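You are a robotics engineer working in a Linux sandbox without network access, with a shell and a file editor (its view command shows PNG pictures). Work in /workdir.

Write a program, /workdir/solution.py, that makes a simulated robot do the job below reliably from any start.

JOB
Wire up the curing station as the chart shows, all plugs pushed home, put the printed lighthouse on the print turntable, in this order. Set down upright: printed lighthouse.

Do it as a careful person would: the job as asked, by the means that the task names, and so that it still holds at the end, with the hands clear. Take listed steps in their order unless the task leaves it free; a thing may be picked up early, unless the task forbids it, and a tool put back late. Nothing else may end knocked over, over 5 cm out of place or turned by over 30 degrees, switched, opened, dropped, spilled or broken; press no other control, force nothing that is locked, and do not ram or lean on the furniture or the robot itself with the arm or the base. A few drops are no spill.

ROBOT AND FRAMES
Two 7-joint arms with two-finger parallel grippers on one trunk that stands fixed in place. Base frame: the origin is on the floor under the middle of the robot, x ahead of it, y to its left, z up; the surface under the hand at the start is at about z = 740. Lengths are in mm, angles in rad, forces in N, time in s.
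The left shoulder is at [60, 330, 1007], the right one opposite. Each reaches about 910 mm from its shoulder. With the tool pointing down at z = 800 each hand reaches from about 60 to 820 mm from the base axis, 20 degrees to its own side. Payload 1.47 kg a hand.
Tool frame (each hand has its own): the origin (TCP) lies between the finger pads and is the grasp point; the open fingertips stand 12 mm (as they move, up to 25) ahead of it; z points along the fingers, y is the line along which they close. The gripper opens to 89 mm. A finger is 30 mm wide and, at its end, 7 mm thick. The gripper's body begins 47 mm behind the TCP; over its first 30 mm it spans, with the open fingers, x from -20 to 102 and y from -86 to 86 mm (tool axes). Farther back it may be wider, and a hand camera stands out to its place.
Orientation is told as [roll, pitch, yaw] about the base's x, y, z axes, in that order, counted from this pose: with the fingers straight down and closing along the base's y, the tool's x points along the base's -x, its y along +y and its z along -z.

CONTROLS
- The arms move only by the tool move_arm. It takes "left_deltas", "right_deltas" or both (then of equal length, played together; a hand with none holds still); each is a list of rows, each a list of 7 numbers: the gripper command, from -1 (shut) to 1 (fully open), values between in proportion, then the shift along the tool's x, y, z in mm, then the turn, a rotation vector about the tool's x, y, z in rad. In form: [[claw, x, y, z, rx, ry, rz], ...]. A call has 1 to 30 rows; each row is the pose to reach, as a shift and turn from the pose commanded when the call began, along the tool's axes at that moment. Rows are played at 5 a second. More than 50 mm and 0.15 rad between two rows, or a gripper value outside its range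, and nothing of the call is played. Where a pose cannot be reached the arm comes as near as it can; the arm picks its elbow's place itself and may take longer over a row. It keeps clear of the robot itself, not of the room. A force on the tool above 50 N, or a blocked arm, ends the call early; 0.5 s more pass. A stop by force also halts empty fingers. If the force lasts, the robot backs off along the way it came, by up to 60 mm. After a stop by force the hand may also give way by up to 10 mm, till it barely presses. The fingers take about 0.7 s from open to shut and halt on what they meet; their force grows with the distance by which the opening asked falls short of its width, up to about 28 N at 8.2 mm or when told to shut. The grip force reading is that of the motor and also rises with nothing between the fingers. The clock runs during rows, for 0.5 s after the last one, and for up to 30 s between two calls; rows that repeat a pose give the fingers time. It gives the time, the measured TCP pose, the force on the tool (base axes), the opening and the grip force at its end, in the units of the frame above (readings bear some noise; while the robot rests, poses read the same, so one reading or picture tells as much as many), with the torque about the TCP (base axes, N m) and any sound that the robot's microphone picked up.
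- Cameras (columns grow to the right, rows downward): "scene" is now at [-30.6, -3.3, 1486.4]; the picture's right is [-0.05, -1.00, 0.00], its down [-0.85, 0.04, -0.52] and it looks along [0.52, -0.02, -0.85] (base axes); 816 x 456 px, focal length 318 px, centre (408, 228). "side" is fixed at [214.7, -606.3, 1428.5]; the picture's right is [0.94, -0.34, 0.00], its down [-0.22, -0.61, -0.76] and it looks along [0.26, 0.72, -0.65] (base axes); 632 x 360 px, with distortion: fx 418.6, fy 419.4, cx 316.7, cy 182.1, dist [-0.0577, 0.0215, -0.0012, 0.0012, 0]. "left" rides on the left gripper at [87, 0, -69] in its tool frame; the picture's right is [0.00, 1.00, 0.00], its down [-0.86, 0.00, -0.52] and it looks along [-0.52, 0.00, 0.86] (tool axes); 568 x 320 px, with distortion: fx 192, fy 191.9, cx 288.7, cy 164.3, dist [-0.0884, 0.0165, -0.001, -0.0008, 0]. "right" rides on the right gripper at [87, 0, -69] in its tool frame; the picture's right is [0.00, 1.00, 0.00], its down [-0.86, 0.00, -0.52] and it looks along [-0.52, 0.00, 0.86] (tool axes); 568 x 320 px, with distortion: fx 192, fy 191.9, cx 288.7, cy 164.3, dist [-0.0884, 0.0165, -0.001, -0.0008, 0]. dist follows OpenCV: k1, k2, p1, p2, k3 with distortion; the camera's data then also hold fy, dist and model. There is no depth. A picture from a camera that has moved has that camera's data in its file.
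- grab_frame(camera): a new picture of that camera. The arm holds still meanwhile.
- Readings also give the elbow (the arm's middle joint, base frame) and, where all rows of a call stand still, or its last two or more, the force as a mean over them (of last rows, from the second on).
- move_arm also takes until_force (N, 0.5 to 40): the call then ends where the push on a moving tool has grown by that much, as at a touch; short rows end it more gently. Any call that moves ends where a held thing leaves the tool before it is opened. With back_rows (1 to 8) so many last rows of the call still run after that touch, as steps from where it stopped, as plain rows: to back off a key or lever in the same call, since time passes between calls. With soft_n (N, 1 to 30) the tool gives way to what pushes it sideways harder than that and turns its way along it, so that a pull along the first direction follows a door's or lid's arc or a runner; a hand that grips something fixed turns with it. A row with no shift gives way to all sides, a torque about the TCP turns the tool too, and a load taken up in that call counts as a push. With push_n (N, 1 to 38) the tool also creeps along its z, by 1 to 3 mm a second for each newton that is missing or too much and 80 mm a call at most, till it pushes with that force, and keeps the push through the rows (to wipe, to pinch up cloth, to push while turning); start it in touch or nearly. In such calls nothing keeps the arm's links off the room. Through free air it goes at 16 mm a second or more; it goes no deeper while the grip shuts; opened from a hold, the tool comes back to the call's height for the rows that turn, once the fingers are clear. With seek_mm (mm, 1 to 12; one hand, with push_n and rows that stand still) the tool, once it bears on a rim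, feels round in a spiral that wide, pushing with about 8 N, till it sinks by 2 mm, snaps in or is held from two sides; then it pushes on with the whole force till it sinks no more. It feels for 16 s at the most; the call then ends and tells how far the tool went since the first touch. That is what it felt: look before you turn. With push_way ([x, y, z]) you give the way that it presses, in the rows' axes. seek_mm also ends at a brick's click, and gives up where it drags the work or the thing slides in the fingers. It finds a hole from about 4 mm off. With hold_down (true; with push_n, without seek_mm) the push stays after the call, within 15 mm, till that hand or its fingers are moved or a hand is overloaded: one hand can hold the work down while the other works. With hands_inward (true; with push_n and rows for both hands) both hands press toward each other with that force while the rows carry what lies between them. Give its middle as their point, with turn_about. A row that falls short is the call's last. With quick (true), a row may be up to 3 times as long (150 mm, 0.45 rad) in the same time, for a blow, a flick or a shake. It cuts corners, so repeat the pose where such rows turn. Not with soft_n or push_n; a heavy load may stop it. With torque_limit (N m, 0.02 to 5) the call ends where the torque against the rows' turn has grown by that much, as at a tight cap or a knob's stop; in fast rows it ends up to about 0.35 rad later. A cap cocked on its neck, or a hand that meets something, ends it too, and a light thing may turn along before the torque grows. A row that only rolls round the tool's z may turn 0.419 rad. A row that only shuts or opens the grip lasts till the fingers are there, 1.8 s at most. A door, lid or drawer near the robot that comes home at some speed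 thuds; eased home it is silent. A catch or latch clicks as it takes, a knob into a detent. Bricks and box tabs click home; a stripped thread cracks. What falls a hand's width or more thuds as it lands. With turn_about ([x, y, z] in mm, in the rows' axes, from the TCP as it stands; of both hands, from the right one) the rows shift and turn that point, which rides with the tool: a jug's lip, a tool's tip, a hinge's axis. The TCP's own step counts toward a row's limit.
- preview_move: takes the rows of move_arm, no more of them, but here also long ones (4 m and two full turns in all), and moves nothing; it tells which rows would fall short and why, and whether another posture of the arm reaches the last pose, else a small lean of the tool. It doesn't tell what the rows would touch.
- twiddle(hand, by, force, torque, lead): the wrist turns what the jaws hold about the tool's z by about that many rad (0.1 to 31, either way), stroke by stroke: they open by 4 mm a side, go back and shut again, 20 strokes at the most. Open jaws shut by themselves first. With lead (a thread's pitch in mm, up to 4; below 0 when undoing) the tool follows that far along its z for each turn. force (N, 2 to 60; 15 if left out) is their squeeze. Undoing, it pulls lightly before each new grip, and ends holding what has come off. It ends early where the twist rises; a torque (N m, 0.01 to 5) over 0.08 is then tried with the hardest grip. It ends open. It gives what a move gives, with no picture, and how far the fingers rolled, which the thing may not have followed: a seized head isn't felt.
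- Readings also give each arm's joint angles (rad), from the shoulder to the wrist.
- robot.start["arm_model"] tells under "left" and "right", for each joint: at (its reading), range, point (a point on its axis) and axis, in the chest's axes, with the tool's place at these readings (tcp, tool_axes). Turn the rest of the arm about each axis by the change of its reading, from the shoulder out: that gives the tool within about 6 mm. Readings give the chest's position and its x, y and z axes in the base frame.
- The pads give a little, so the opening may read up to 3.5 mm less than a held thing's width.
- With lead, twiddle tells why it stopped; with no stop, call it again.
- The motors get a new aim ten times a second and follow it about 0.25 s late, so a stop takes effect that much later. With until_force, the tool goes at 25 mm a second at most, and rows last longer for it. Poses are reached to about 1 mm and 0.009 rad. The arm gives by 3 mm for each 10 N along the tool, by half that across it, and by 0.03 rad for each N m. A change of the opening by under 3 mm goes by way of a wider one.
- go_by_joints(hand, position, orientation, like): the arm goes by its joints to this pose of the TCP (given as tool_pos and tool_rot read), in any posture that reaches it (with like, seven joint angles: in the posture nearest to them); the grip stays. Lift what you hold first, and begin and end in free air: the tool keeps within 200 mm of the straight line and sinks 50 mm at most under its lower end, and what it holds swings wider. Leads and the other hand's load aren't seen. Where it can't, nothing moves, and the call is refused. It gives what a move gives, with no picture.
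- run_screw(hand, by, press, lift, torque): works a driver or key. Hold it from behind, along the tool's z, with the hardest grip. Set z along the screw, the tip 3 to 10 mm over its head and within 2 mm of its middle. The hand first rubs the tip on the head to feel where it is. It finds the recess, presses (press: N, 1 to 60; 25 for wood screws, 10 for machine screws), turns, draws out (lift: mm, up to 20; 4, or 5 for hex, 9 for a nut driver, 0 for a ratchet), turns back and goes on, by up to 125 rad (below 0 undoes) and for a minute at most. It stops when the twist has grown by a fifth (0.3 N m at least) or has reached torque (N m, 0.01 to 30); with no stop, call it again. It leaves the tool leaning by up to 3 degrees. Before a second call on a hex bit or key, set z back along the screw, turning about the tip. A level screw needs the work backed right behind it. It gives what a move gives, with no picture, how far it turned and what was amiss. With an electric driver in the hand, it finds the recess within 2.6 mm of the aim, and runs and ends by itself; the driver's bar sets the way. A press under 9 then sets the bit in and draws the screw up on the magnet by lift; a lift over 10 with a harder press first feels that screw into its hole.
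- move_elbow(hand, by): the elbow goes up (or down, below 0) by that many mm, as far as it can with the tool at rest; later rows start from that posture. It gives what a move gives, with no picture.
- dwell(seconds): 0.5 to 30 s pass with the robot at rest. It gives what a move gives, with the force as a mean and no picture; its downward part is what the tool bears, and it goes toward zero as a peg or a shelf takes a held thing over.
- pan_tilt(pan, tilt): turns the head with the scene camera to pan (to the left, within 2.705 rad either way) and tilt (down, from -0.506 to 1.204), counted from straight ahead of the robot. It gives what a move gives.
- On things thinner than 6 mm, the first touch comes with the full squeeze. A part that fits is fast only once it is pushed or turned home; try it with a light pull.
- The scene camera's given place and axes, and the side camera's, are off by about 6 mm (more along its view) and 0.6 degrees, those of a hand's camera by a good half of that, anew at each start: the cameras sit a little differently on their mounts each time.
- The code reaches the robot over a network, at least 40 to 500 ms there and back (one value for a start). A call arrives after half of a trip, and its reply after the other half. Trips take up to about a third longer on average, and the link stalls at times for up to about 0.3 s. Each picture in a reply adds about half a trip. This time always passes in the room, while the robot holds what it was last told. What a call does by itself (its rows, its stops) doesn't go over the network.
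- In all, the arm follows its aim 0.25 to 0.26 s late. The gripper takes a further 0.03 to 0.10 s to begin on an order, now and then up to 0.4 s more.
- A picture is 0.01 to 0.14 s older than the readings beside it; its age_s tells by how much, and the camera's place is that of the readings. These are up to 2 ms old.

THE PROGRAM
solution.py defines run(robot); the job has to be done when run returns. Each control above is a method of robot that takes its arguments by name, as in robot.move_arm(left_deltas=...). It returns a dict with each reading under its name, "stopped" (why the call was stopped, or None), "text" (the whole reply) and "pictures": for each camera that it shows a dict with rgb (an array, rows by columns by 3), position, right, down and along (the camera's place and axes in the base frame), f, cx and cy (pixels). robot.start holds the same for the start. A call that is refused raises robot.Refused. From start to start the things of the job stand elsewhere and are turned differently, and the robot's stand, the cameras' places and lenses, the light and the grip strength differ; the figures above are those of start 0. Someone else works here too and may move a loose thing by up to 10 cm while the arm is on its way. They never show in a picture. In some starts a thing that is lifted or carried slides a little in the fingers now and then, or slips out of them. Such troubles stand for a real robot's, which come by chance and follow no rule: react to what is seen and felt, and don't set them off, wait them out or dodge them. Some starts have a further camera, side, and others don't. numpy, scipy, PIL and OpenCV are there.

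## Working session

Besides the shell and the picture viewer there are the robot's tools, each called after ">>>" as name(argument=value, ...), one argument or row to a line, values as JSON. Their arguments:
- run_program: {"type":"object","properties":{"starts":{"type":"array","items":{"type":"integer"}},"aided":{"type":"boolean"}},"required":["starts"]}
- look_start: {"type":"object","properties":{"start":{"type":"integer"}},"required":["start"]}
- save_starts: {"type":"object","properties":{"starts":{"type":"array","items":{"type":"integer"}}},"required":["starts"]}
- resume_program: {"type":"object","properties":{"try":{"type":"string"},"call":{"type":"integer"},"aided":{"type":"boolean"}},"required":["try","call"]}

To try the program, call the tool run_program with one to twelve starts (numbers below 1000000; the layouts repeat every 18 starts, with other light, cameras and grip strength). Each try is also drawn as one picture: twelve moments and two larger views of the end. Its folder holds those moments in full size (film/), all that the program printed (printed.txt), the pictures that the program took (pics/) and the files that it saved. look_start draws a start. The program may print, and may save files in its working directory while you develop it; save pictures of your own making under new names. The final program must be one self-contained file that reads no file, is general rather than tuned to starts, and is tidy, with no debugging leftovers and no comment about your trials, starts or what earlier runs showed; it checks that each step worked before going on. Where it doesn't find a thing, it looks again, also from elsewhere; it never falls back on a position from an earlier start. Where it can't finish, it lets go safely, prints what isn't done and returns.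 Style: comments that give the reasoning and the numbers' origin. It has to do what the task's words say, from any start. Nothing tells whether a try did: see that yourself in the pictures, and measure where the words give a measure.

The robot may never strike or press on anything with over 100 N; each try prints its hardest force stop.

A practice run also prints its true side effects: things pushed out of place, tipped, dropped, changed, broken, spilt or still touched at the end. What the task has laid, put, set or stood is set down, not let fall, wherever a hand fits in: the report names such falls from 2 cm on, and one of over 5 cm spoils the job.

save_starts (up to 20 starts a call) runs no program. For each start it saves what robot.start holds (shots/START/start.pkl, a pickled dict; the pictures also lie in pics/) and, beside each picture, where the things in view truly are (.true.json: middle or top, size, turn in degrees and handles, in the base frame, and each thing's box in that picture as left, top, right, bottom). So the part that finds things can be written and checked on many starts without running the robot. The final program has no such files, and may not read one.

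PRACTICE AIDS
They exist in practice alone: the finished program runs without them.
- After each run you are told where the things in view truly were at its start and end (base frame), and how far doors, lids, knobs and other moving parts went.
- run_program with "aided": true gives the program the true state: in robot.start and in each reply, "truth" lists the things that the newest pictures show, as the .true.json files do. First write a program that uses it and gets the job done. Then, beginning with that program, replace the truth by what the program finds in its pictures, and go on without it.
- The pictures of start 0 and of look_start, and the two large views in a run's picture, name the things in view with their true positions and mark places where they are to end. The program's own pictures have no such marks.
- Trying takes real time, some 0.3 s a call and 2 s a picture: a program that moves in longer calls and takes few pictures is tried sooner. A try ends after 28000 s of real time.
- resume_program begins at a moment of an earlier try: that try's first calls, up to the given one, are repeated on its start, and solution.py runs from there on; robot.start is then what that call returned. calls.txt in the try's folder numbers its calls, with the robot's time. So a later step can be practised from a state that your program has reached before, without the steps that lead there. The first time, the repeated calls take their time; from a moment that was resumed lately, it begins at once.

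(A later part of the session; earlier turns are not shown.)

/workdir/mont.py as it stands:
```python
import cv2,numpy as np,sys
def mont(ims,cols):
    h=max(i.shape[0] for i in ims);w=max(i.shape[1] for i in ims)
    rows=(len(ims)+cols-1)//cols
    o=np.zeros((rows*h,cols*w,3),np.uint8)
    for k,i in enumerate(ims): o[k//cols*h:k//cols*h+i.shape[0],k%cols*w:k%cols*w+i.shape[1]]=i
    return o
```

```bash
cd /workdir && cat src/e_bench.py src/f_grasp.py
```

```text
# ---------------------------------------------------------------- what lies on the bench
CELL = 2.0
BENCH_XS, BENCH_YS = np.arange(-330.0, 0.0, CELL), np.arange(-440.0, 440.0, CELL)


def bench_level(z):
    return grid(z * UP, AHEAD, BENCH_XS, LEFT, BENCH_YS)


def agreed(views, colours, points, without=None):
    """For each colour, how well all views that see the points agree that it is there.

    A plug's frame given as without is left out.
    """
    shares, hidden = [], []
    for view in views:
        pixels = view.project(points)
        blank = np.zeros(view.rgb.shape[:2], np.float32)
        for part in PLUG.parts if without is not None else ():
            view.paint(blank, without.outer(part), 1.0)
        shares.append([view.at_pixels(view.colour(name), pixels) for name in colours])
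        hidden.append([view.at_pixels(np.maximum(view.hidden(name), blank), pixels, 1.0) for name in colours])
    shares, hidden = np.array(shares), np.array(hidden)
    return np.minimum(np.maximum(shares, hidden).min(0), (shares * (1 - hidden)).max(0))


def blobs(layers, heights, blur, count):
    """The middles of the thickest patches in maps of one colour at several heights."""
    # One view alone cannot tell the height, so the lowest is preferred.
    scores = np.array([cv2.GaussianBlur(layer, None, blur / CELL) - 0.003 * z for layer, z in zip(layers, heights)])
    best = scores.max(0)
    rows, columns = np.nonzero((best == ndimage.maximum_filter(best, 11)) & (best > 0.2))
    peaks = sorted(zip(rows, columns), key=lambda cell: -best[cell])[:count]
    return [np.array([BENCH_XS[row], BENCH_YS[column], heights[scores[:, row, column].argmax()]])
            for row, column in peaks]


def plug_near(views, colour, place):
    """The plug that best explains a blob, and its likeness."""
    yaws = np.radians(np.arange(-180.0, 180.0, 20.0))
    rough = np.array([likeness(views, colour, PLUG, level_frame(*place, yaw)) for yaw in yaws])
    if rough.max() < 0.3:
        return None, 0.0
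    # The body looks the same from both ends; after the fit the strain relief tells them apart.
    fits = [fit_shape(views, colour, PLUG, level_frame(*place, yaws[rough.argmax()] + turn), (6, 6, 3, 0, 0.1, 0.3))
            for turn in (0.0, np.pi)]
    return max(((fit, likeness(views, colour, PLUG, fit)) for fit in fits), key=lambda pair: pair[1])


def seat(y, out=0.0):
    """The frame of a plug that is this far out of home; at home its body is 1 mm off the front."""
    return Frame([-PLUG_HALF_LENGTH - 1.0 - out, y, PIN_Z])


class Survey:
    """The plugs as two or more views show them: the filled sockets and the loose plugs by colour."""

    def __init__(self, views, sockets):
        self.views = views
        self.filled = {y for colour in LEADS for y in sockets[colour]
                       if max(likeness(views, colour, PLUG, seat(y, out)) for out in (0.0, 4.0)) > 0.55}
        heights = (7.0, 13.0, 20.0, 28.0, 36.0, 46.0)
        layers = np.array([agreed(views, LEADS, bench_level(z)) for z in heights])
        self.cover = dict(zip(LEADS, layers.max(0) > 0.3))
        self.loose = {}
        for index, colour in enumerate(LEADS):
            taken = [seat(y).place for y in sockets[colour] if y in self.filled]
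            wanted, found = 2 - len(taken), []
            for place in blobs(layers[:, index], heights, 4.0, 7):
                if sum(score > 0.8 for score, _ in found) >= wanted:
                    break
                if all(norm(place - other) > 13.0 for other in taken):
                    plug, score = plug_near(views, colour, place)
                    if score > 0.55 and all(norm(plug.place - other) > 12.0 for other in taken):
                        found.append((score, plug))
                        taken.append(plug.place)
            self.loose[colour] = [plug for _, plug in sorted(found, key=lambda pair: -pair[0])[:wanted]]
            for score, plug in found: dbg('  ', colour, plug, round(score, 2))  #dbg


def room_on_bench(views):
    """For each cell of the bench, the distance to the nearest thing that is not plain grey."""
    points = bench_level(3.0)
    taken = []
    for view in views:
        odd = (np.ptp(view.balanced, axis=2) > 0.17) | (view.balanced.max(2) < 0.3)
        taken.append(view.at_points(odd.astype(np.float32), points, 1.0) > 0.3)
    return CELL * ndimage.distance_transform_edt(~np.all(taken, 0))


def find_tower(views):
    """The lighthouse's frame, standing or lying, or None."""
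    heights = (15.0, 28.0)
    layers = [agreed(views, ['purple'], bench_level(z))[0] for z in heights]
    fits = []
    for x, y, _ in blobs(layers, heights, 7.0, 2):
        fits.append(fit_shape(views, 'purple', TOWER, Frame([x, y, 0.0], UPRIGHT), (0, 15, 15, 0, 0, 0), (14, 8, 4)))
        if likeness(views, 'purple', TOWER, fits[-1]) > 0.78:
            break
        # Lying, it rests on the rims of its base and its gallery.
        lying = [level_frame(x, y, 14.5, yaw).nudged([-24.0, 0, 1.5, 0, 0.07, 0]) for yaw in np.arange(0, 6.2, 0.52)]
        lying.sort(key=lambda frame: -likeness(views, 'purple', TOWER, frame))
        fits += [fit_shape(views, 'purple', TOWER, frame, (12, 12, 0, 0, 0, 0.3), (10, 4)) for frame in lying[:3]]
    scores = [likeness(views, 'purple', TOWER, fit) for fit in fits]
    dbg('   tower', [(fit, round(score, 2)) for fit, score in zip(fits, scores)])  #dbg
    return fits[np.argmax(scores)] if max(scores, default=0.0) > 0.62 else None


# ---------------------------------------------------------------- planning a grasp
# A grip frame has its origin at the TCP; unturned, the fingers point down, close along y, and the
# hand camera is behind (-x).  The narrowly opened fingertips end this far below the TCP.
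FINGER_LENGTH, FINGER_HALF_WIDTH, FINGER_THICKNESS = 24.7, 15.0, 7.0
LEAN = 0.08                 # keeps the gripper's body off the fan and the lamp while plugging in
GRIP_BEHIND = 7.0           # of the plug's middle, so that its nose stands out of the fingers
DEEP, SHALLOW = 1.4, 4.8    # fingertips over the bench; the second clears a 3.6 mm cable
PLUG_OPENING = 24.0


def grip_frame(place, yaw=0.0, lean=0.0):
    """With lean the fingertips point forward, away from the camera."""
    return Frame(place, euler(0.0, -lean, yaw))


def raised(frame, by):
    return Frame(frame.place + by * UP, frame.axes)


def tip_drop(lean):
    """How far the fingers' lowest corner lies under the TCP."""
    return FINGER_LENGTH * np.cos(lean) + FINGER_HALF_WIDTH * abs(np.sin(lean))


def grip_for(target, held):
    """The grip frame that brings a thing, held as given, to the target frame."""
    return target.carry(held.relate(Frame()))


def clears_station(grip):
    """Whether fingers, knuckles, body and camera stay off the boxes and what stands on them."""
    points = [[x, side * y, z] for side in (-1, 1) for x, y, z in (
        (15, 21, -25), (-15, 21, -25), (18, 36, 20), (-18, 36, 20), (20, 55, 47), (-20, 55, 47),
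        (25, 65, 77), (-25, 65, 77), (40, 45, 110), (-102, 45, 47), (-110, 45, 80))]
    x, y, z = grip.outer(points).T
    # The boxes are 70 high, knob and plates 82; fan and lamp, at the ends, stand 25 back.
    return not np.any((np.abs(y) < 350) & ((x > -2) & (z < 72) | (x > 12) & (z < 84)
                                           | (x > 22) & (z < 165) & (np.abs(y) > 120)))


class Grasp:
    """How the fingers get round a plug among the cables.

    They come down at the entry, where nothing raised lies under them, and slide along the plug to
    the grip, which pushes a cable that lies over it out of the way.  Cables flat on the bench are
    passed by keeping the fingertips above them.
    """

    def __init__(self, views, plug, backwards=False):
        step = 1.5
        us, vs = np.arange(-90.0, 80.0, step), np.arange(-30.0, 30.1, step)
        ground = level_frame(*plug.place[:2], 0.0, plug.yaw + np.pi * backwards)
        lowest = max(plug.place[2] - PLUG_HALF_WIDTH, 0.0)
        layers = [agreed(views, COLOURS, ground.outer(grid(z * UP, AHEAD, us, LEFT, vs)), plug).max(0)
                  for z in np.arange(lowest + 2.0, 50.0, 3.0)] + [np.zeros((len(us), len(vs)), np.float32)] * 2
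        low, high = (ndimage.uniform_filter(np.max(part, 0), 2) for part in (layers[:2], layers[2:]))
        # Straight ahead of the grip a cable would be lifted by the plug's nose.
        self.covered = high[(us > 0) & (us < 30)][:, np.abs(vs) < 14].max() > 0.3
        # The footprint of a fingertip, with 1 to 2 mm to spare all round.
        size = round((2 * FINGER_HALF_WIDTH + 4) / step), round((FINGER_THICKNESS + 1) / step)
        low, high = ndimage.maximum_filter(low, size), ndimage.maximum_filter(high, size)

        def under_fingers(layer, u, v, opening):
            columns = np.searchsorted(vs + step / 2, v + np.array([-0.5, 0.5]) * (opening + FINGER_THICKNESS))
            return float(layer[np.searchsorted(us + step / 2, u), columns].max())

        self.lean = LEAN + np.clip(plug.rise * (-1 if backwards else 1), -0.2, 0.2)

        def frame_at(u, v, tips):
            return ground.carry(grip_frame([u, v, max(tips, lowest + DEEP) + tip_drop(self.lean)], 0.0, self.lean))

        self.cost = np.inf
        for slide in sorted(np.arange(-60.0, 55.0, 3.0), key=abs):
            u_entry, u_grip = slide - GRIP_BEHIND, np.clip(slide, -6.0, 3.0) - GRIP_BEHIND
            if not (clears_station(frame_at(u_entry, 0.0, DEEP)) and clears_station(frame_at(u_grip, 0.0, DEEP))):
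                continue
            for opening, v in ((PLUG_OPENING, 0.0), (20.0, 0.0), (PLUG_OPENING, -2.5), (PLUG_OPENING, 2.5)):
                blocked = np.clip(under_fingers(high, u_entry, v, opening) - 0.2, 0, 0.3) / 0.3
                cost = 4.0 * blocked + abs(slide) / 60 + 0.6 * (u_entry != u_grip) + 0.1 * (v != 0 or opening < PLUG_OPENING)
                if cost < self.cost:
                    flat = u_entry == u_grip and max(under_fingers(low, u_entry, v, opening), blocked) < 0.25
                    tips = DEEP if flat else SHALLOW
                    self.cost, self.opening = cost, opening
                    self.entry, self.grip = frame_at(u_entry, v, tips), frame_at(u_grip, 0.0, tips)
                    self.covered |= u_entry < u_grip and cost < 2
```

```bash
cd /workdir && cat src/g_arms.py src/i_tower.py devtail.py build.py dev.py
```

```text
# ---------------------------------------------------------------- the arms
class Arms:
    """Moves the hands through grip frames given in the station's frame."""

    def __init__(self, robot):
        self.robot, self.reading = robot, robot.start
        self.station = {hand: Frame() for hand in HANDS}
        self.mount = {hand: np.zeros(6) for hand in HANDS}
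        self.opening = {hand: self.gap(hand) for hand in HANDS}

    def grip(self, hand):
        return self.station[hand].relate(Frame(self.reading[f'{hand}_tool_pos'], euler(*self.reading[f'{hand}_tool_rot'])))

    def gap(self, hand):
        return self.reading[f'{hand}_finger_gap']

    def look(self, hand):
        return View(self.robot.grab_frame(camera=hand)['pictures'][hand], self.station[hand], self.mount[hand])

    def parked(self, hand):
        """High beside the robot: out of the other arm's way and of the scene camera's sight."""
        return self.station[hand].relate(Frame([330.0, 400.0 * SIDE[hand], 1050.0]))

    def _between(self, hand, way, step, turn):
        """Frames from the present one along the way, at most step and turn apart."""
        def coordinates(frame):
            roll, pitch, yaw = Rotation.from_matrix(frame.axes).as_euler('xyz')
            # The wrist turns far outward but little inward, so yaw is counted accordingly.
            return np.array([*frame.place, roll, pitch, SIDE[hand] * (wrap(SIDE[hand] * yaw - 1.3) + 1.3)])

        corners = [coordinates(frame) for frame in [self.grip(hand)] + list(way)]
        frames = []
        for start, end in zip(corners, corners[1:]):
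            count = int(max(norm(end[:3] - start[:3]) / step, np.abs(end[3:] - start[3:]).sum() / turn)) + 1
            frames += [Frame(at[:3], euler(*at[3:])) for at in np.linspace(start, end, count + 1)[1:]]
        return frames

    def _rows(self, hand, start, frames):
        claw = float(np.clip(self.opening[hand] / 44.5 - 1, -1, 1))
        steps = [start.relate(frame) for frame in frames]
        return [[claw, *(TOOL_DOWN @ step.place).tolist(),
                 *(TOOL_DOWN @ Rotation.from_matrix(step.axes).as_rotvec()).tolist()] for step in steps]

    def _paths(self, ways, step, turn):
        paths = {hand: self._between(hand, way, step, turn) for hand, way in ways.items()}
        length = max(map(len, paths.values()))
        return {hand: path + path[-1:] * (length - len(path)) for hand, path in paths.items()}

    def reaches(self, ways):
        paths = self._paths(ways, 400.0, 0.8)
        reply = self.robot.preview_move(**{f'{hand}_deltas': self._rows(hand, self.grip(hand), path[:30])
                                           for hand, path in paths.items()})
        dbg('   preview', {k: v for k, v in reply.items() if 'short' in k} or reply['text'][:60])  #dbg
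        return not any('fall short' in key for key in reply)

    def move_both(self, ways, step=45.0, **options):
        """Plays the ways; tells whether the touch that until_force asks for ended them."""
        paths = self._paths(ways, step, 0.13)
        starts = {hand: self.grip(hand) for hand in ways}
        while any(paths.values()):
            self.reading = self.robot.move_arm(**options, **{
                f'{hand}_deltas': self._rows(hand, starts[hand], path[:30]) for hand, path in paths.items()})
            dbg_move(self, ways, options)  #dbg
            if self.reading['stopped']:
                if 'as much as was asked' in self.reading['stopped']:
                    return True
                raise Trouble(self.reading['stopped'])
            starts = {hand: path[:30][-1] for hand, path in paths.items()}
            paths = {hand: path[30:] for hand, path in paths.items()}
        if not options and any(norm(self.grip(hand).place - way[-1].place) > 12.0 for hand, way in ways.items()):
            raise Trouble('an arm fell short of its goal')
        return False

    def move(self, hand, *way, step=45.0, **options):
        return self.move_both({hand: way}, step, **options)

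    def move_alone(self, hand, *way):
        """Moves one hand while the other gets out of its way."""
        self.move_both(self.alone(hand, way))

    def alone(self, hand, way):
        other = HANDS[1 - HANDS.index(hand)]
        return {hand: list(way), other: [self.parked(other)]}

    def set_fingers(self, hand, opening):
        self.opening[hand] = opening
        self.move(hand, self.grip(hand))


class Lighthouse(Worker):
    TURNTABLE = np.array([42.5, -170.0, 76.0])      # the middle of its plate
    GALLERY = 41.0                                  # height of the grip: the widest part, 26 mm
    OPENING = 48.0
    ASIDE = 360.0                                   # no lead gets farther left than this
    # Views of the bench, left part first: hand, TCP x and y.
    VANTAGES = (('left', -175, 280), ('left', -175, 40), ('right', -175, -220), ('left', -230, 380),
                ('left', -100, 300), ('right', -230, -40), ('right', -100, -300))

    def find(self):
        """Looks along the bench; returns the lighthouse's frame and the view that shows it."""
        for hand, x, y in self.VANTAGES:
            self.arms.opening[hand] = 0.0
            self.arms.move_alone(hand, *self.rise(hand), grip_frame([x, y, 185.0]))
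            view = self.arms.look(hand)
            tower = find_tower([view])
            dbg_truth(self.arms, 'lighthouse')  #dbg
            if tower is not None:
                return tower, view
        raise Trouble('the lighthouse is not in sight')

    def bare_spot(self, view, x, y):
        """The place near x, y with the most room around it."""
        points = bench_level(0.0)
        score = np.minimum(room_on_bench([view]), 60.0) - np.linalg.norm((points - [x, y, 0.0]) * [0.15, 0.8, 0], axis=2)
        return points[np.unravel_index(score.argmax(), score.shape)]

    def grips(self, hand, base, lean):
        """Grips round the gallery of a lighthouse that stands at base, the easiest first."""
        toward = self.arms.station[hand].outer(base) - [60.0, 330.0 * SIDE[hand], 0.0]
        ahead = np.arctan2(toward[1], toward[0]) if lean > 0.2 else 0.0
        grips = [grip_frame(base + (self.GALLERY + 4.0) * UP, ahead + SIDE[hand] * turn, lean) for turn in (0, 0.5, -0.5, 1.0)]
        return [grip for grip in grips if clears_station(grip)]

    def plan(self, tower, goal):
        """Hand, grip and grip at the goal; a leaning hand reaches farther."""
        for lean in (LEAN, 0.3, 0.5, 0.65):
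            for hand in sorted(HANDS, key=lambda hand: self.stretch(hand, tower.place)):
                if max(self.stretch(hand, tower.place), self.stretch(hand, goal)) > 730 + 247 * np.sin(lean):
                    continue
                for grip, end in itertools.product(self.grips(hand, tower.place, lean)[:2], self.grips(hand, goal, lean)[:2]):
                    way = [raised(grip, 90.0), grip, raised(grip, 90.0), raised(end, 30.0), raised(end, -12.0)]
                    if self.arms.reaches(self.arms.alone(hand, way)):
                        return hand, grip, end
        return None

    def carry(self, tower, hand, grip, end):
        """Takes the standing lighthouse and sets it down by touch."""
        arms = self.arms
        held = grip.relate(tower)
        arms.opening[hand] = self.OPENING
        arms.move_alone(hand, at_height(grip, TRAVEL_Z), raised(grip, 55.0))
        for _ in range(2):      # from above, and again with the fingers round it
            view = arms.look(hand)
            now = fit_shape([view], 'purple', TOWER, tower, (0, 10, 10, 0, 0, 0), (12.0, 4.0))
            dbg('   tower', now, round(likeness([view], 'purple', TOWER, now), 2))  #dbg
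            if likeness([view], 'purple', TOWER, now) < 0.6 or norm(now.place - tower.place) > 15.0:
                raise Trouble('the lighthouse is no longer where it was')
            grip, tower = Frame(grip.place + now.place - tower.place, grip.axes), now
            if arms.move(hand, at_height(grip, arms.grip(hand).place[2]), grip, step=5.0, until_force=3.0):
                raise Trouble('the fingers met something beside the lighthouse')
        arms.set_fingers(hand, 0.0)
        if not 17.0 < arms.gap(hand) < 31.0:
            raise Trouble('the fingers did not close on the lighthouse')
        # It goes just over the plugs, and rises only before the boxes: a fall is then a short one.
        low = grip.place[2] + 22.0
        way = [at_height(grip, low), at_height(end, low)]
        if end.place[0] > 0:
            front = [at_height(Frame([min(frame.place[0], -130.0), *frame.place[1:]], frame.axes), low + 15.0) for frame in way]
            way = [way[0], *front, at_height(front[1], end.place[2] + 16.0), raised(end, 16.0)]
        arms.move(hand, *way, step=18.0)
        dbg_truth(self.arms, 'lighthouse', hand); arms.look(hand); dbg_truth(self.arms, 'lighthouse', hand)  #dbg
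        if not arms.move(hand, raised(end, 8.0), raised(end, -8.0), step=2.0, until_force=2.5):
            raise Trouble('the lighthouse met nothing to stand on')
        arms.set_fingers(hand, self.OPENING)
        here = arms.grip(hand)
        arms.move(hand, raised(here, 55.0), step=15.0)
        view = arms.look(hand)
        goal = Frame([*end.carry(held).place[:2], end.carry(held).place[2]], UPRIGHT)
        now = fit_shape([view], 'purple', TOWER, goal, (0, 10, 10, 0, 0, 0))
        dbg('   tower set', now, round(likeness([view], 'purple', TOWER, now), 2)); dbg_truth(self.arms, 'lighthouse')  #dbg
        if likeness([view], 'purple', TOWER, now) < 0.62 or norm(now.place - goal.place) > 14.0:
            raise Trouble('the lighthouse does not stand where it was set down')

    def let_go(self):
        for hand in HANDS:
            here = self.arms.grip(hand)
            try:
                if self.arms.opening[hand] == 0.0 and self.arms.gap(hand) > 10.0:
                    self.arms.move(hand, at_height(here, self.GALLERY - 5.0), step=4.0, until_force=2.5)
                if here.place[2] < TRAVEL_Z + 20:
                    self.arms.set_fingers(hand, self.OPENING)
                    self.arms.move(hand, raised(self.arms.grip(hand), 55.0), step=15.0)
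            except Trouble as trouble:
                print(f'While letting go: {trouble}.')

    def bring(self, onto_turntable):
        """Stands the lighthouse on the turntable, or else aside, where no lead can sweep it over."""
        for _ in range(8):
            try:
                tower, view = self.find()
                if tower.rise < 1.0:
                    raise Trouble('the lighthouse lies on its side')
                if not onto_turntable and tower.place[1] > self.ASIDE:
                    return
                goal = self.TURNTABLE if onto_turntable else self.bare_spot(view, -200.0, self.ASIDE + 28.0)
                plan = self.plan(tower, goal)
                if plan:
                    return self.carry(tower, *plan)
                # Neither arm reaches both places, so it changes hands by way of the bench.
                plan = self.plan(tower, self.bare_spot(view, -260.0, 0.0))
                if plan:
                    self.carry(tower, *plan)
            except Trouble as trouble:
                print(f'Trying anew: {trouble}.')
                self.let_go()
        raise Trouble('the lighthouse could not be moved')


def run(robot):
    arms = Arms(robot)
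    try:
        wiring, lighthouse = Wiring(arms, get_bearings(arms)), Lighthouse(arms)
        lighthouse.bring(onto_turntable=False)
        wiring.run()
        lighthouse.bring(onto_turntable=True)
        arms.move_both({hand: lighthouse.rise(hand) + [arms.parked(hand)] for hand in HANDS})
        print('Done.')
    except Trouble as trouble:
        print(f'Giving up: {trouble}.')


# ================= development only
import pickle as _pickle, time as _time, traceback as _tb
Frame.__repr__ = lambda f: '(%.1f %.1f %.1f y%.0f r%.0f)' % (*f.place, np.degrees(f.yaw), np.degrees(f.rise))
STATE = {'truth': None, 'lines': []}
def dbg(*a):
    STATE['lines'].append(' '.join(str(x) for x in a))
def dbg_move(arms, ways, options):
    r = arms.reading
    h = list(ways)[0]
    dbg('     #%d t%.0f' % (STATE.get('calls', 0), r['clock']), h[0], 'to', ways[h][-1], '->', arms.grip(h), 'F', r[h + '_wrist_force'], 'gap', r[h + '_finger_gap'],
        {k: v for k, v in options.items() if k != 'push_way'} or '', (r['stopped'] or '')[:75].replace('the force on the tool changed by as much as was ask', 'TOUCH'),
        {k: v for k, v in r.items() if not k.startswith(('left_', 'right_', 'chest', 'head', 'text', 'truth', 'pictures', 'clock', 'stopped', 'left joints', 'right joints', 'stops'))} or '')
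def true_frame(t):
    s = STATE['station']
    if 'plug' in t['name']:
        return s.relate(Frame(t['centre'], euler(0, np.radians(t['tilt'] - 90), np.radians(t['yaw'] + 90))))
    return s.relate(Frame(t['centre'], euler(0, np.radians(t['tilt'] - 90), np.radians(t['yaw']))))
def dbg_truth(arms, what='plug', hand=None):
    if not STATE['truth']: return
    STATE.setdefault('station', arms.station['right'])
    out = []
    for t in STATE['truth']:
        if what in t['name'] and 'lead' not in t['name'] and ('plug' in t['name'] or what == 'lighthouse'):
            f = true_frame(t)
            if hand:
                f = arms.grip(hand).relate(f)
                if norm(f.place) > 50: continue
            out.append(t['name'][0] + repr(f))
    dbg('      TRUE', *out)
class _Proxy:
    def __init__(s, robot):
        s._r = robot; s.start = robot.start; s.Refused = robot.Refused; s.log = [('start', {}, robot.start)]
    def __getattr__(s, name):
        def call(**kw):
            STATE['calls'] = STATE.get('calls', 0) + 1
            r = getattr(s._r, name)(**kw)
            if name == 'grab_frame':
                old = STATE['truth'] if s.log[-1][0] == 'grab_frame' and STATE['truth'] else []
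                STATE['truth'] = r.get('truth') and r['truth'] + [t for t in old if all(t['name'] != u['name'] or t.get('centre') != u.get('centre') for u in r['truth'])]
                dbg('     #%d PIC' % STATE['calls'], kw['camera'])
            s.log.append((name, kw, r))
            return r
        return call
_run, _print = run, print
def print(*a):
    dbg('>>', *a); _print(*a)
def run(robot):
    p = _Proxy(robot); t0 = _time.process_time()
    try:
        _run(p)
    except Exception:
        dbg(_tb.format_exc()); _print(_tb.format_exc()[-900:])
    finally:
        _print('cpu %.0f s, calls %d' % (_time.process_time() - t0, len(p.log)))
        open('dbg.txt', 'w').write('\n'.join(STATE['lines']) + '\n')
        slim = [(n, kw, {k: ({c: {a: b for a, b in q.items() if a != 'rgb'} for c, q in v.items()} if k == 'pictures' else v) for k, v in r.items()}) for n, kw, r in p.log]
        _pickle.dump(slim, open('calls.pkl', 'wb'))
import glob,sys,re
src=''.join(open(f).read() for f in sorted(glob.glob('/workdir/src/*.py')))
if sys.argv[1]=='dev': src+=open('/workdir/devtail.py').read()
else: src=''.join(l for l in src.splitlines(True) if not l.rstrip().endswith('#dbg'))
compile(src,'solution.py','exec')
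open('/workdir/solution.py','w').write(src); print(len(src.splitlines()),'lines')
import glob,pickle,json,time,os,sys
_src=''.join(open(f).read() for f in sorted(glob.glob('/workdir/src/*.py')))+open('/workdir/devtail.py').read()
open('/tmp/SRC.py','w').write(_src); exec(compile(_src,'/tmp/SRC.py','exec')); print=_print
np.set_printoptions(suppress=True,precision=2,linewidth=170)
from mont import mont
def ld(n): return pickle.load(open(sorted(glob.glob(f'/workdir/runs/{n}'))[-1]+'/log.pkl','rb'))
def outline(view,shape,frame,im,sc,off=(0,0),col=(0,255,255)):
    for part in shape.parts:
        c=view.project(frame.outer(part)); h=cv2.convexHull(c.astype(np.float32)).reshape(-1,2)
        cv2.polylines(im,[np.round(((h-off)+.5)*sc*16-8).astype(np.int32)],True,col,1,cv2.LINE_AA,4)
def crop(view,shape,frame,half=40,sc=4,others=()):
    c=np.round(view.project(frame.place)).astype(int)-half
    big=cv2.copyMakeBorder(view.rgb[:,:,::-1],400,400,400,400,0)
    c=np.clip(c,-390,[800,600])
    im=cv2.resize(big[c[1]+400:c[1]+400+2*half,c[0]+400:c[0]+400+2*half],None,fx=sc,fy=sc,interpolation=cv2.INTER_CUBIC)
    for o in others: outline(view,shape,o,im,sc,c,(255,0,255))
    outline(view,shape,frame,im,sc,c); return np.ascontiguousarray(im[::-1,::-1])
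def calls(run):
    d=sorted(glob.glob(f'/workdir/runs/{run}'))[-1]
    return d,pickle.load(open(d+'/calls.pkl','rb'))
def picture(d,C,i):
    (cam,p),=C[i][2]['pictures'].items()
    files=sorted((f for f in glob.glob(f'{d}/pics/*.png') if not os.path.basename(f).startswith('000')),key=lambda f:int(os.path.basename(f).split('_')[0]))
    order=[k for k,c in enumerate(C) if k and c[2].get('pictures')]
    f=files[len(files)-len(order)+order.index(i)]; assert cam in f,(f,cam)
    return cam,dict(p,rgb=cv2.imread(f)[:,:,::-1].copy())
def show(run,idx,sc=1.0,cols=3,box=None):
    d,C=calls(run); ims=[]
    for i in idx:
        cam,p=picture(d,C,i); im=p['rgb'][:,:,::-1]
        if cam in HANDS: im=im[::-1,::-1]
        if box: im=im[box[1]:box[3],box[0]:box[2]]
        im=cv2.resize(im,None,fx=sc,fy=sc,interpolation=cv2.INTER_CUBIC); cv2.putText(im,f'{i}{cam[0]}',(5,20),0,.7,(255,0,255),2); ims.append(im)
    cv2.imwrite('/workdir/v/s.png',mont(ims,cols))
```

```bash
cd /workdir && cat src/h_job.py
```

```text
# ---------------------------------------------------------------- the job
TRAVEL_Z = 140.0            # TCP height at which the fingers pass over everything on the bench
HOVER = 55.0                # over the grip: the camera then has 1.3 px to the mm on the plug
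# TCP x, y (to the hand's own side), z, yaw (outward) and lean of the views of the sockets.
CALIBRATION_POSES = ((-150, 150, 140, -0.4, 0.5), (-70, 120, 98, 0.35, 0.1),
                     (-110, -20, 160, -0.2, 0.0), (-90, 60, 98, 0.0, 0.35))
# From the first pose both hand cameras together see the bench from its edge to the sockets.
SURVEY_POSES = ((-175, 120, 175, 0.0, 0.0), (-215, 200, 210, 0.0, 0.0), (-120, 150, 150, 0.0, 0.0))


def mirrored(hand, x, y, z, yaw, lean):
    return grip_frame([x, SIDE[hand] * y, z], SIDE[hand] * yaw, lean)


def at_height(frame, z):
    return raised(frame, z - frame.place[2])


class Worker:
    """What wiring and carrying have in common."""

    def __init__(self, arms):
        self.arms = arms

    def rise(self, hand):
        """The way straight up to the height of travel."""
        here = self.arms.grip(hand)
        return [at_height(here, TRAVEL_Z)] if here.place[2] < TRAVEL_Z - 10 else []

    def stretch(self, hand, place):
        """Level distance from the hand's shoulder; the arm reaches about 725 mm with the tool down."""
        return norm((self.arms.station[hand].outer(place) - [60.0, 330.0 * SIDE[hand], 0.0])[:2])


def get_bearings(arms):
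    """Finds the station for each arm and returns the two sockets of each lead, left one first."""
    for pan, tilt in ((0.0, 0.95), (0.0, 0.75), (0.3, 0.9), (-0.3, 0.9)):
        try:
            arms.move_both({hand: [arms.parked(hand)] for hand in HANDS})
            arms.robot.pan_tilt(pan=pan, tilt=tilt)
            scene = View(arms.robot.grab_frame(camera='scene')['pictures']['scene'])
            station = find_station(scene)
            rows = read_chart(scene)
            views = {hand: [] for hand in HANDS}
            for hand in HANDS:
                arms.station[hand], arms.opening[hand] = station, 0.0
                for pose in CALIBRATION_POSES:
                    arms.move_alone(hand, mirrored(hand, *pose))
                    views[hand].append(arms.look(hand))
                    if len(views[hand]) == 1:
                        arms.station[hand] = shift_station(views[hand][0], station)
                station, arms.mount[hand] = calibrate(views[hand], arms.station[hand])
                arms.station[hand] = station
                arms.move(hand, mirrored(hand, -175, 260, 175, 0.0, 0.0))
                dbg(hand, station, arms.mount[hand].round(3))  #dbg
            devices = ring_colours(views['left'] + views['right'])
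            return {colour: sorted((port, devices[colour]), reverse=True) for colour, port in zip(rows, PORT_Y)}
        except Trouble as trouble:
            print(f'Looking again: {trouble}.')
    raise Trouble('the station and its chart could not be made out')


class Step:
    """One plug to be taken by one hand, to its socket or (socket None) to a better place."""

    def __init__(self, cost, hand, colour, plug, grasp, socket, backwards=False):
        self.cost, self.hand, self.colour, self.plug = cost, hand, colour, plug
        self.grasp, self.socket, self.backwards, self.spot = grasp, socket, backwards, None


class Wiring(Worker):
    ROUNDS = 34             # eight plugs, and room for several new tries at each

    def __init__(self, arms, sockets):
        super().__init__(arms)
        self.sockets = sockets
        self.filled = set()
        self.setbacks = []      # colour and place of each plug at which a try failed

    def missing(self):
        return [f'{colour} lead, {"timer port" if y in PORT_Y else "device end"}'
                for colour, ys in self.sockets.items() for y in ys if y not in self.filled]

    def run(self):
        vantage = 0
        for _ in range(self.ROUNDS):
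            try:
                survey = self.survey(SURVEY_POSES[vantage % len(SURVEY_POSES)])
                if not self.missing() and self.check_seats():
                    return
                step = self.choose(survey)
                vantage = 0 if step else vantage + 1
                if step:
                    self.take_step(step, survey)
            except Trouble as trouble:
                print(f'Trying anew: {trouble}.')
                self.let_go()
        raise Trouble('the wiring does not come right')

    def survey(self, pose):
        self.arms.opening.update(left=0.0, right=0.0)       # shut fingers hide the least
        self.arms.move_both({hand: self.rise(hand) + [mirrored(hand, *pose)] for hand in HANDS})
        survey = Survey([self.arms.look(hand) for hand in HANDS], self.sockets)
        dbg('SURVEY filled', sorted(survey.filled)); dbg_truth(self.arms)  #dbg
        self.filled = survey.filled
        return survey

    # ------------------------------------------------------------ which plug next
    def pairs(self, survey, colour):
        """Each loose plug of a lead with its socket, so that the lead's legs do not cross."""
        plugs, free = survey.loose[colour], [y for y in self.sockets[colour] if y not in survey.filled]
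        if len(plugs) == 2:
            left = np.cross(UP, plugs[0].axes[:, 0] + plugs[1].axes[:, 0]) + LEFT
            plugs = sorted(plugs, key=lambda plug: -plug.place @ left)
        elif plugs:
            free = [min(free, key=lambda y: abs(y - plugs[0].place[1]))]
        return list(zip(plugs, free))

    def upset(self, survey, colour, plug, y):
        """How much harder plugging this one in would make it to get at the others."""
        cost = 0.0
        for name, others in survey.loose.items():
            for other in others:
                if other is plug:
                    continue
                x, aside = other.place[0], other.place[1] - y
                # The cable will hang from the socket and come down on what lies before it.
                cost += np.clip((160 + x) / 80, 0, 1) * np.clip((60 - abs(aside)) / 30, 0, 1)
                if name == colour:
                    # Its own other leg is best left well to its proper side, but not dragged.
                    apart = aside if y == self.sockets[colour][1] else -aside
                    cost += np.clip((80 - apart) / 50, 0, 2) + max(np.hypot(x, aside) - 180, 0) / 150
        return cost + 0.4 * (len(survey.loose[colour]) == 2)

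    def choose(self, survey):
        """The least troublesome step that an arm can make."""
        steps = []
        for colour in LEADS:
            for plug, y in self.pairs(survey, colour):
                failed = sum(name == colour and norm(place - plug.place) < 25 for name, place in self.setbacks)
                grasps = [Grasp(survey.views, plug, backwards) for backwards in (False, True)]
                upset = self.upset(survey, colour, plug, y)
                dbg('   option', colour, y, 'grasp', round(grasps[0].cost, 2), 'upset', round(upset, 2), 'failed', failed)  #dbg
                for hand in HANDS:
                    far = [max(self.stretch(hand, place) - 500, 0) / 500 for place in (plug.place, seat(y).place)]
                    base = 1.5 * failed + far[0] + max(-SIDE[hand] * plug.yaw - 0.6, 0)
                    steps += [Step(base + grasps[0].cost + upset + far[1], hand, colour, plug, grasps[0], y),
                              Step(base + grasps[0].cost + 5.0, hand, colour, plug, grasps[0], None),
                              Step(base + grasps[1].cost + 7.0, hand, colour, plug, grasps[1], None, True)]
                    for step in steps[-3:]:
                        step.aim = y
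        for step in sorted(steps, key=lambda step: step.cost):
            if np.isfinite(step.cost) and self.stretch(step.hand, step.plug.place) < 780:
                goal = seat(step.socket, -3.0) if step.socket is not None else self.free_spot(survey, step)
                end = grip_for(goal, step.grasp.grip.relate(step.plug))
                way = [at_height(step.grasp.grip, TRAVEL_Z), step.grasp.entry, step.grasp.grip, raised(end, 30.0), end]
                if self.stretch(step.hand, end.place) < 780 and self.arms.reaches(self.arms.alone(step.hand, way)):
                    return step
        return None

    def free_spot(self, survey, step):
        """Where to lay a plug down: on bare bench, pin towards the boxes, near its socket."""
        points = bench_level(PLUG_HALF_WIDTH)
        x, y = points[..., 0], points[..., 1]
        reach = np.linalg.norm((self.arms.station[step.hand].outer(points) - [60, 330 * SIDE[step.hand], 0])[..., :2], axis=2)
        score = np.minimum(room_on_bench(survey.views), 45.0) - 0.08 * np.abs(y - step.aim) - 0.05 * np.abs(x + 110)
        score -= np.maximum(reach - 700, 0) + np.maximum(x + 80, 0) + np.maximum(-240 - x, 0) + np.maximum(np.abs(y) - 310, 0)
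        ends = [plug.place for plug in survey.loose[step.colour] if plug is not step.plug]
        for end in ends + [seat(at).place for at in self.sockets[step.colour] if at in survey.filled]:
            # The cable is 400 mm long and needs some of that for its bends.
            apart = np.linalg.norm(points - end, axis=2)
            score -= np.maximum(apart - 270, 0) + 0.5 * np.maximum(90 - apart, 0)
        return Frame(points[np.unravel_index(score.argmax(), score.shape)])

    # ------------------------------------------------------------ one plug
    def take_step(self, step, survey):
        hand = step.hand
        dbg('STEP', hand, step.colour, step.plug, 'to', step.socket, 'cost', round(step.cost, 2))  #dbg
        self.setbacks.append((step.colour, step.plug.place))
        held = self.pick_plug(step, survey)
        if step.socket is None or not self.plug_in(hand, step.colour, held, step.socket):
            self.lay_down(hand, grip_for(self.free_spot(survey, step), held))

    def pick_plug(self, step, survey):
        """Takes the plug off the bench and returns its frame in the grip."""
        arms, hand, colour = self.arms, step.hand, step.colour
        arms.opening[hand] = PLUG_OPENING
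        hover = raised(step.grasp.grip, HOVER)
        arms.move_alone(hand, at_height(hover, TRAVEL_Z), hover)
        view = arms.look(hand)
        plug = fit_shape([view], colour, PLUG, step.plug, (6, 6, 0, 0, 0, 0.2), (9.0, 3.5))
        if likeness([view], colour, PLUG, plug) < 0.55 or norm(plug.place - step.plug.place) > 9.0:
            raise Trouble(f'the {colour} plug is no longer where it was')
        views = survey.views + [view]
        plug = fit_shape(views, colour, PLUG, plug, (3, 3, 3, 0, 0.1, 0.1), (3.5,))
        dbg('   3 views', plug); dbg_truth(self.arms, colour)  #dbg
        if plug.place[2] < PLUG_HALF_WIDTH + 1.5 and abs(plug.rise) < 0.06:
            flat = level_frame(*plug.place[:2], PLUG_HALF_WIDTH, plug.yaw)
            plug = fit_shape([view], colour, PLUG, flat, (3, 3, 0, 0, 0, 0.1), (3.5,))
        grasp = Grasp(views, plug, step.backwards)
        if not np.isfinite(grasp.cost):
            raise Trouble(f'the {colour} plug lies too near the boxes')
        dbg('   grasp', round(grasp.cost, 2), grasp.opening, plug.relate(grasp.entry), 'covered', grasp.covered)  #dbg

        arms.opening[hand] = grasp.opening
        arms.move(hand, at_height(grasp.entry, hover.place[2]), raised(grasp.entry, 24.0), step=15.0)
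        if arms.move(hand, grasp.entry, step=4.0, until_force=4.0):
            if arms.grip(hand).place[2] > grasp.entry.place[2] + 5.0:
                raise Trouble(f'the fingers met something over the {colour} plug')
            # They stand on a cable; a little higher they let it lie and still reach the plug.
            grasp.grip = at_height(grasp.grip, arms.grip(hand).place[2] + 1.0)
            arms.move(hand, at_height(grasp.entry, grasp.grip.place[2]))
        if norm((grasp.grip.place - grasp.entry.place)[:2]) > 3.0:
            arms.move(hand, grasp.grip, step=4.0, until_force=6.0)

        # The plug may have been nudged on the way, so the last word is that of a new picture.
        for _ in range(3):
            view = arms.look(hand)
            now = fit_shape([view], colour, PLUG, plug, (6, 4, 0, 0, 0, 0.2))
            here = arms.grip(hand)
            wanted = at_height(now.carry(plug.relate(grasp.grip)), here.place[2])
            miss = here.relate(wanted)
            dbg('   before closing', now, round(likeness([view], colour, PLUG, now), 2), 'miss', miss)  #dbg
            if likeness([view], colour, PLUG, now) < 0.5 or abs(miss.place[1]) > 7.0 or abs(miss.yaw) > 0.5:
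                raise Trouble(f'the {colour} plug is not between the fingers')
            if abs(miss.place[0]) < 3.0:
                break
            arms.move(hand, wanted, step=4.0, until_force=6.0)
        arms.set_fingers(hand, 0.0)
        if not 11.0 < arms.gap(hand) < 15.8:        # the body is 14 wide, and the pads give a little
            raise Trouble(f'the fingers did not close on the {colour} plug alone')

        # Closing centres the plug and turns it into line; its place along the fingers stays.
        here = arms.grip(hand)
        held = here.relate(now)
        held = Frame(held.place * [1, 0, 1], euler(0.0, -np.arcsin(held.axes[2, 0]), np.pi * step.backwards))
        way = [raised(here, 4.0)]
        if grasp.covered:
            way.append(Frame(way[0].place - 35.0 * heading(here.yaw), here.axes))
        arms.move(hand, *way, at_height(way[-1], 85.0), step=12.0)
        return held

    def plug_in(self, hand, colour, held, y):
        """Carries the held plug to its socket and pushes it home; False if it is still in the hand."""
        arms = self.arms
        reach_in = PIN_TIP - PLUG_HALF_LENGTH - 1.0     # how deep the pin goes
        before = grip_for(seat(y, reach_in + 28.0), held)
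        arms.move(hand, at_height(before, 85.0), before, step=20.0)
        view = arms.look(hand)
        here = arms.grip(hand)
        now = fit_shape([view], colour, PLUG, here.carry(held), (4, 0.5, 0, 0, 0, 0))
        slip = here.carry(held).relate(now)
        score = likeness([view], colour, PLUG, now)
        dbg('   in hand', held, 'slip', slip, round(score, 2)); dbg_truth(self.arms, colour, hand)  #dbg
        if arms.gap(hand) < 11.0:
            raise Trouble(f'the {colour} plug slipped out of the fingers')
        if score < 0.6 or norm(slip.place) > 5.0:
            print(f'The {colour} plug has shifted in the fingers.')
            return False
        held = here.relate(now)

        def depth():
            """How far the plug is out of home, if it has kept its place in the fingers."""
            return seat(y).place[0] - arms.grip(hand).outer(held.place)[0]

        arms.move(hand, grip_for(seat(y, reach_in + 4.0), held), step=10.0)
        if arms.move(hand, grip_for(seat(y, reach_in + 2.0), held), grip_for(seat(y, 4.0), held), step=1.5, until_force=7.0):
            if depth() > reach_in - 3.0:
                dbg('   SEEK')  #dbg
                way = (TOOL_DOWN @ arms.grip(hand).axes.T @ AHEAD).tolist()
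                arms.move(hand, arms.grip(hand), push_n=18.0, seek_mm=5.0, push_way=way)
        home = depth() < reach_in - 3.0 and self.push_home(hand)
        dbg('   home', home, 'depth', round(depth(), 1))  #dbg
        if depth() > 4.0 and not home:
            print(f'The {colour} plug did not go in.')
            arms.move(hand, Frame(arms.grip(hand).place - 45.0 * AHEAD, arms.grip(hand).axes), step=8.0)
            return False
        self.release(hand)
        return True

    def push_home(self, hand):
        """Pushes along x with 25 N, well over the catch's hold; tells whether it snapped."""
        here = self.arms.grip(hand)
        heard = self.arms.reading.get('heard') or ''
        # The arm gives by some 11 mm under that force; the stop takes the push off again.
        stopped = self.arms.move(hand, Frame(here.place + 28.0 * AHEAD, here.axes), step=2.0, until_force=25.0)
        heard += self.arms.reading.get('heard') or ''
        if not stopped:
            self.ease(hand)
        return 'snap' in heard

    def ease(self, hand):
        """Takes a lasting push off, or the hand would spring forward as the fingers open."""
        for _ in range(4):
            force = self.arms.station[hand].axes.T @ self.arms.reading[f'{hand}_wrist_force']
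            if force[0] > -4.0:
                return
            here = self.arms.grip(hand)
            self.arms.move(hand, Frame(here.place + force[0] / 2.6 * AHEAD, here.axes))    # about 2.2 N to the mm

    def release(self, hand):
        self.arms.set_fingers(hand, PLUG_OPENING)
        self.arms.move(hand, raised(self.arms.grip(hand), 40.0), step=20.0)

    def lay_down(self, hand, grip):
        self.arms.move(hand, at_height(self.arms.grip(hand), 85.0), at_height(grip, 85.0), raised(grip, 22.0), step=20.0)
        self.arms.move(hand, raised(grip, -3.0), step=4.0, until_force=3.0)
        self.release(hand)

    def let_go(self):
        """After a setback: lays a plug that is still held on the bench and lifts the hands."""
        for hand in HANDS:
            here = self.arms.grip(hand)
            try:
                if self.arms.opening[hand] == 0.0 and self.arms.gap(hand) > 2.0 and here.place[2] > 40.0:
                    clear = Frame([min(here.place[0], -90.0), *here.place[1:]], here.axes)
                    self.arms.move(hand, clear, step=10.0)
                    self.arms.move(hand, at_height(clear, tip_drop(here.rise) + DEEP), step=5.0, until_force=3.0)
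                if here.place[2] < TRAVEL_Z - 10:
                    self.release(hand)
            except Trouble as trouble:
                print(f'While letting go: {trouble}.')

    # ------------------------------------------------------------ the last check
    def check_seats(self):
        """Looks at every plug from near and pushes those again that have come out a little."""
        arms, sound = self.arms, True
        colours = {y: colour for colour, ys in self.sockets.items() for y in ys}
        for ys in np.reshape(sorted(colours, reverse=True), (-1, 2)):
            hand = min(HANDS, key=lambda hand: self.stretch(hand, ring_at(ys.mean())))
            arms.move_alone(hand, *self.rise(hand), grip_frame([-45.0, ys.mean(), 105.0], 0.0, LEAN))
            view = arms.look(hand)
            for y in ys:
                plug = fit_shape([view], colours[y], PLUG, seat(y), (4, 1, 0, 0, 0, 0.05))
                out = seat(y).place[0] - plug.place[0]
                dbg('   seat', colours[y], y, 'out', round(out, 2), plug, round(likeness([view], colours[y], PLUG, plug), 2))  #dbg
                if out > 1.5:
                    print(f'Pushing the {colours[y]} plug home again.')
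                    sound = False
                    grip = grip_frame(seat(y, min(out, 3.0)).outer([-GRIP_BEHIND, 0.0, 21.0]), 0.0, LEAN)
                    arms.opening[hand] = PLUG_OPENING
                    arms.move(hand, raised(grip, 45.0), raised(grip, 26.0), step=20.0)
                    if arms.move(hand, grip, step=4.0, until_force=4.0):
                        raise Trouble(f'the fingers met something beside the {colours[y]} plug')
                    arms.set_fingers(hand, 0.0)
                    self.push_home(hand)
                    self.release(hand)
            arms.move(hand, mirrored(hand, -110, 200, TRAVEL_Z, 0.0, 0.0))
        return sound
```

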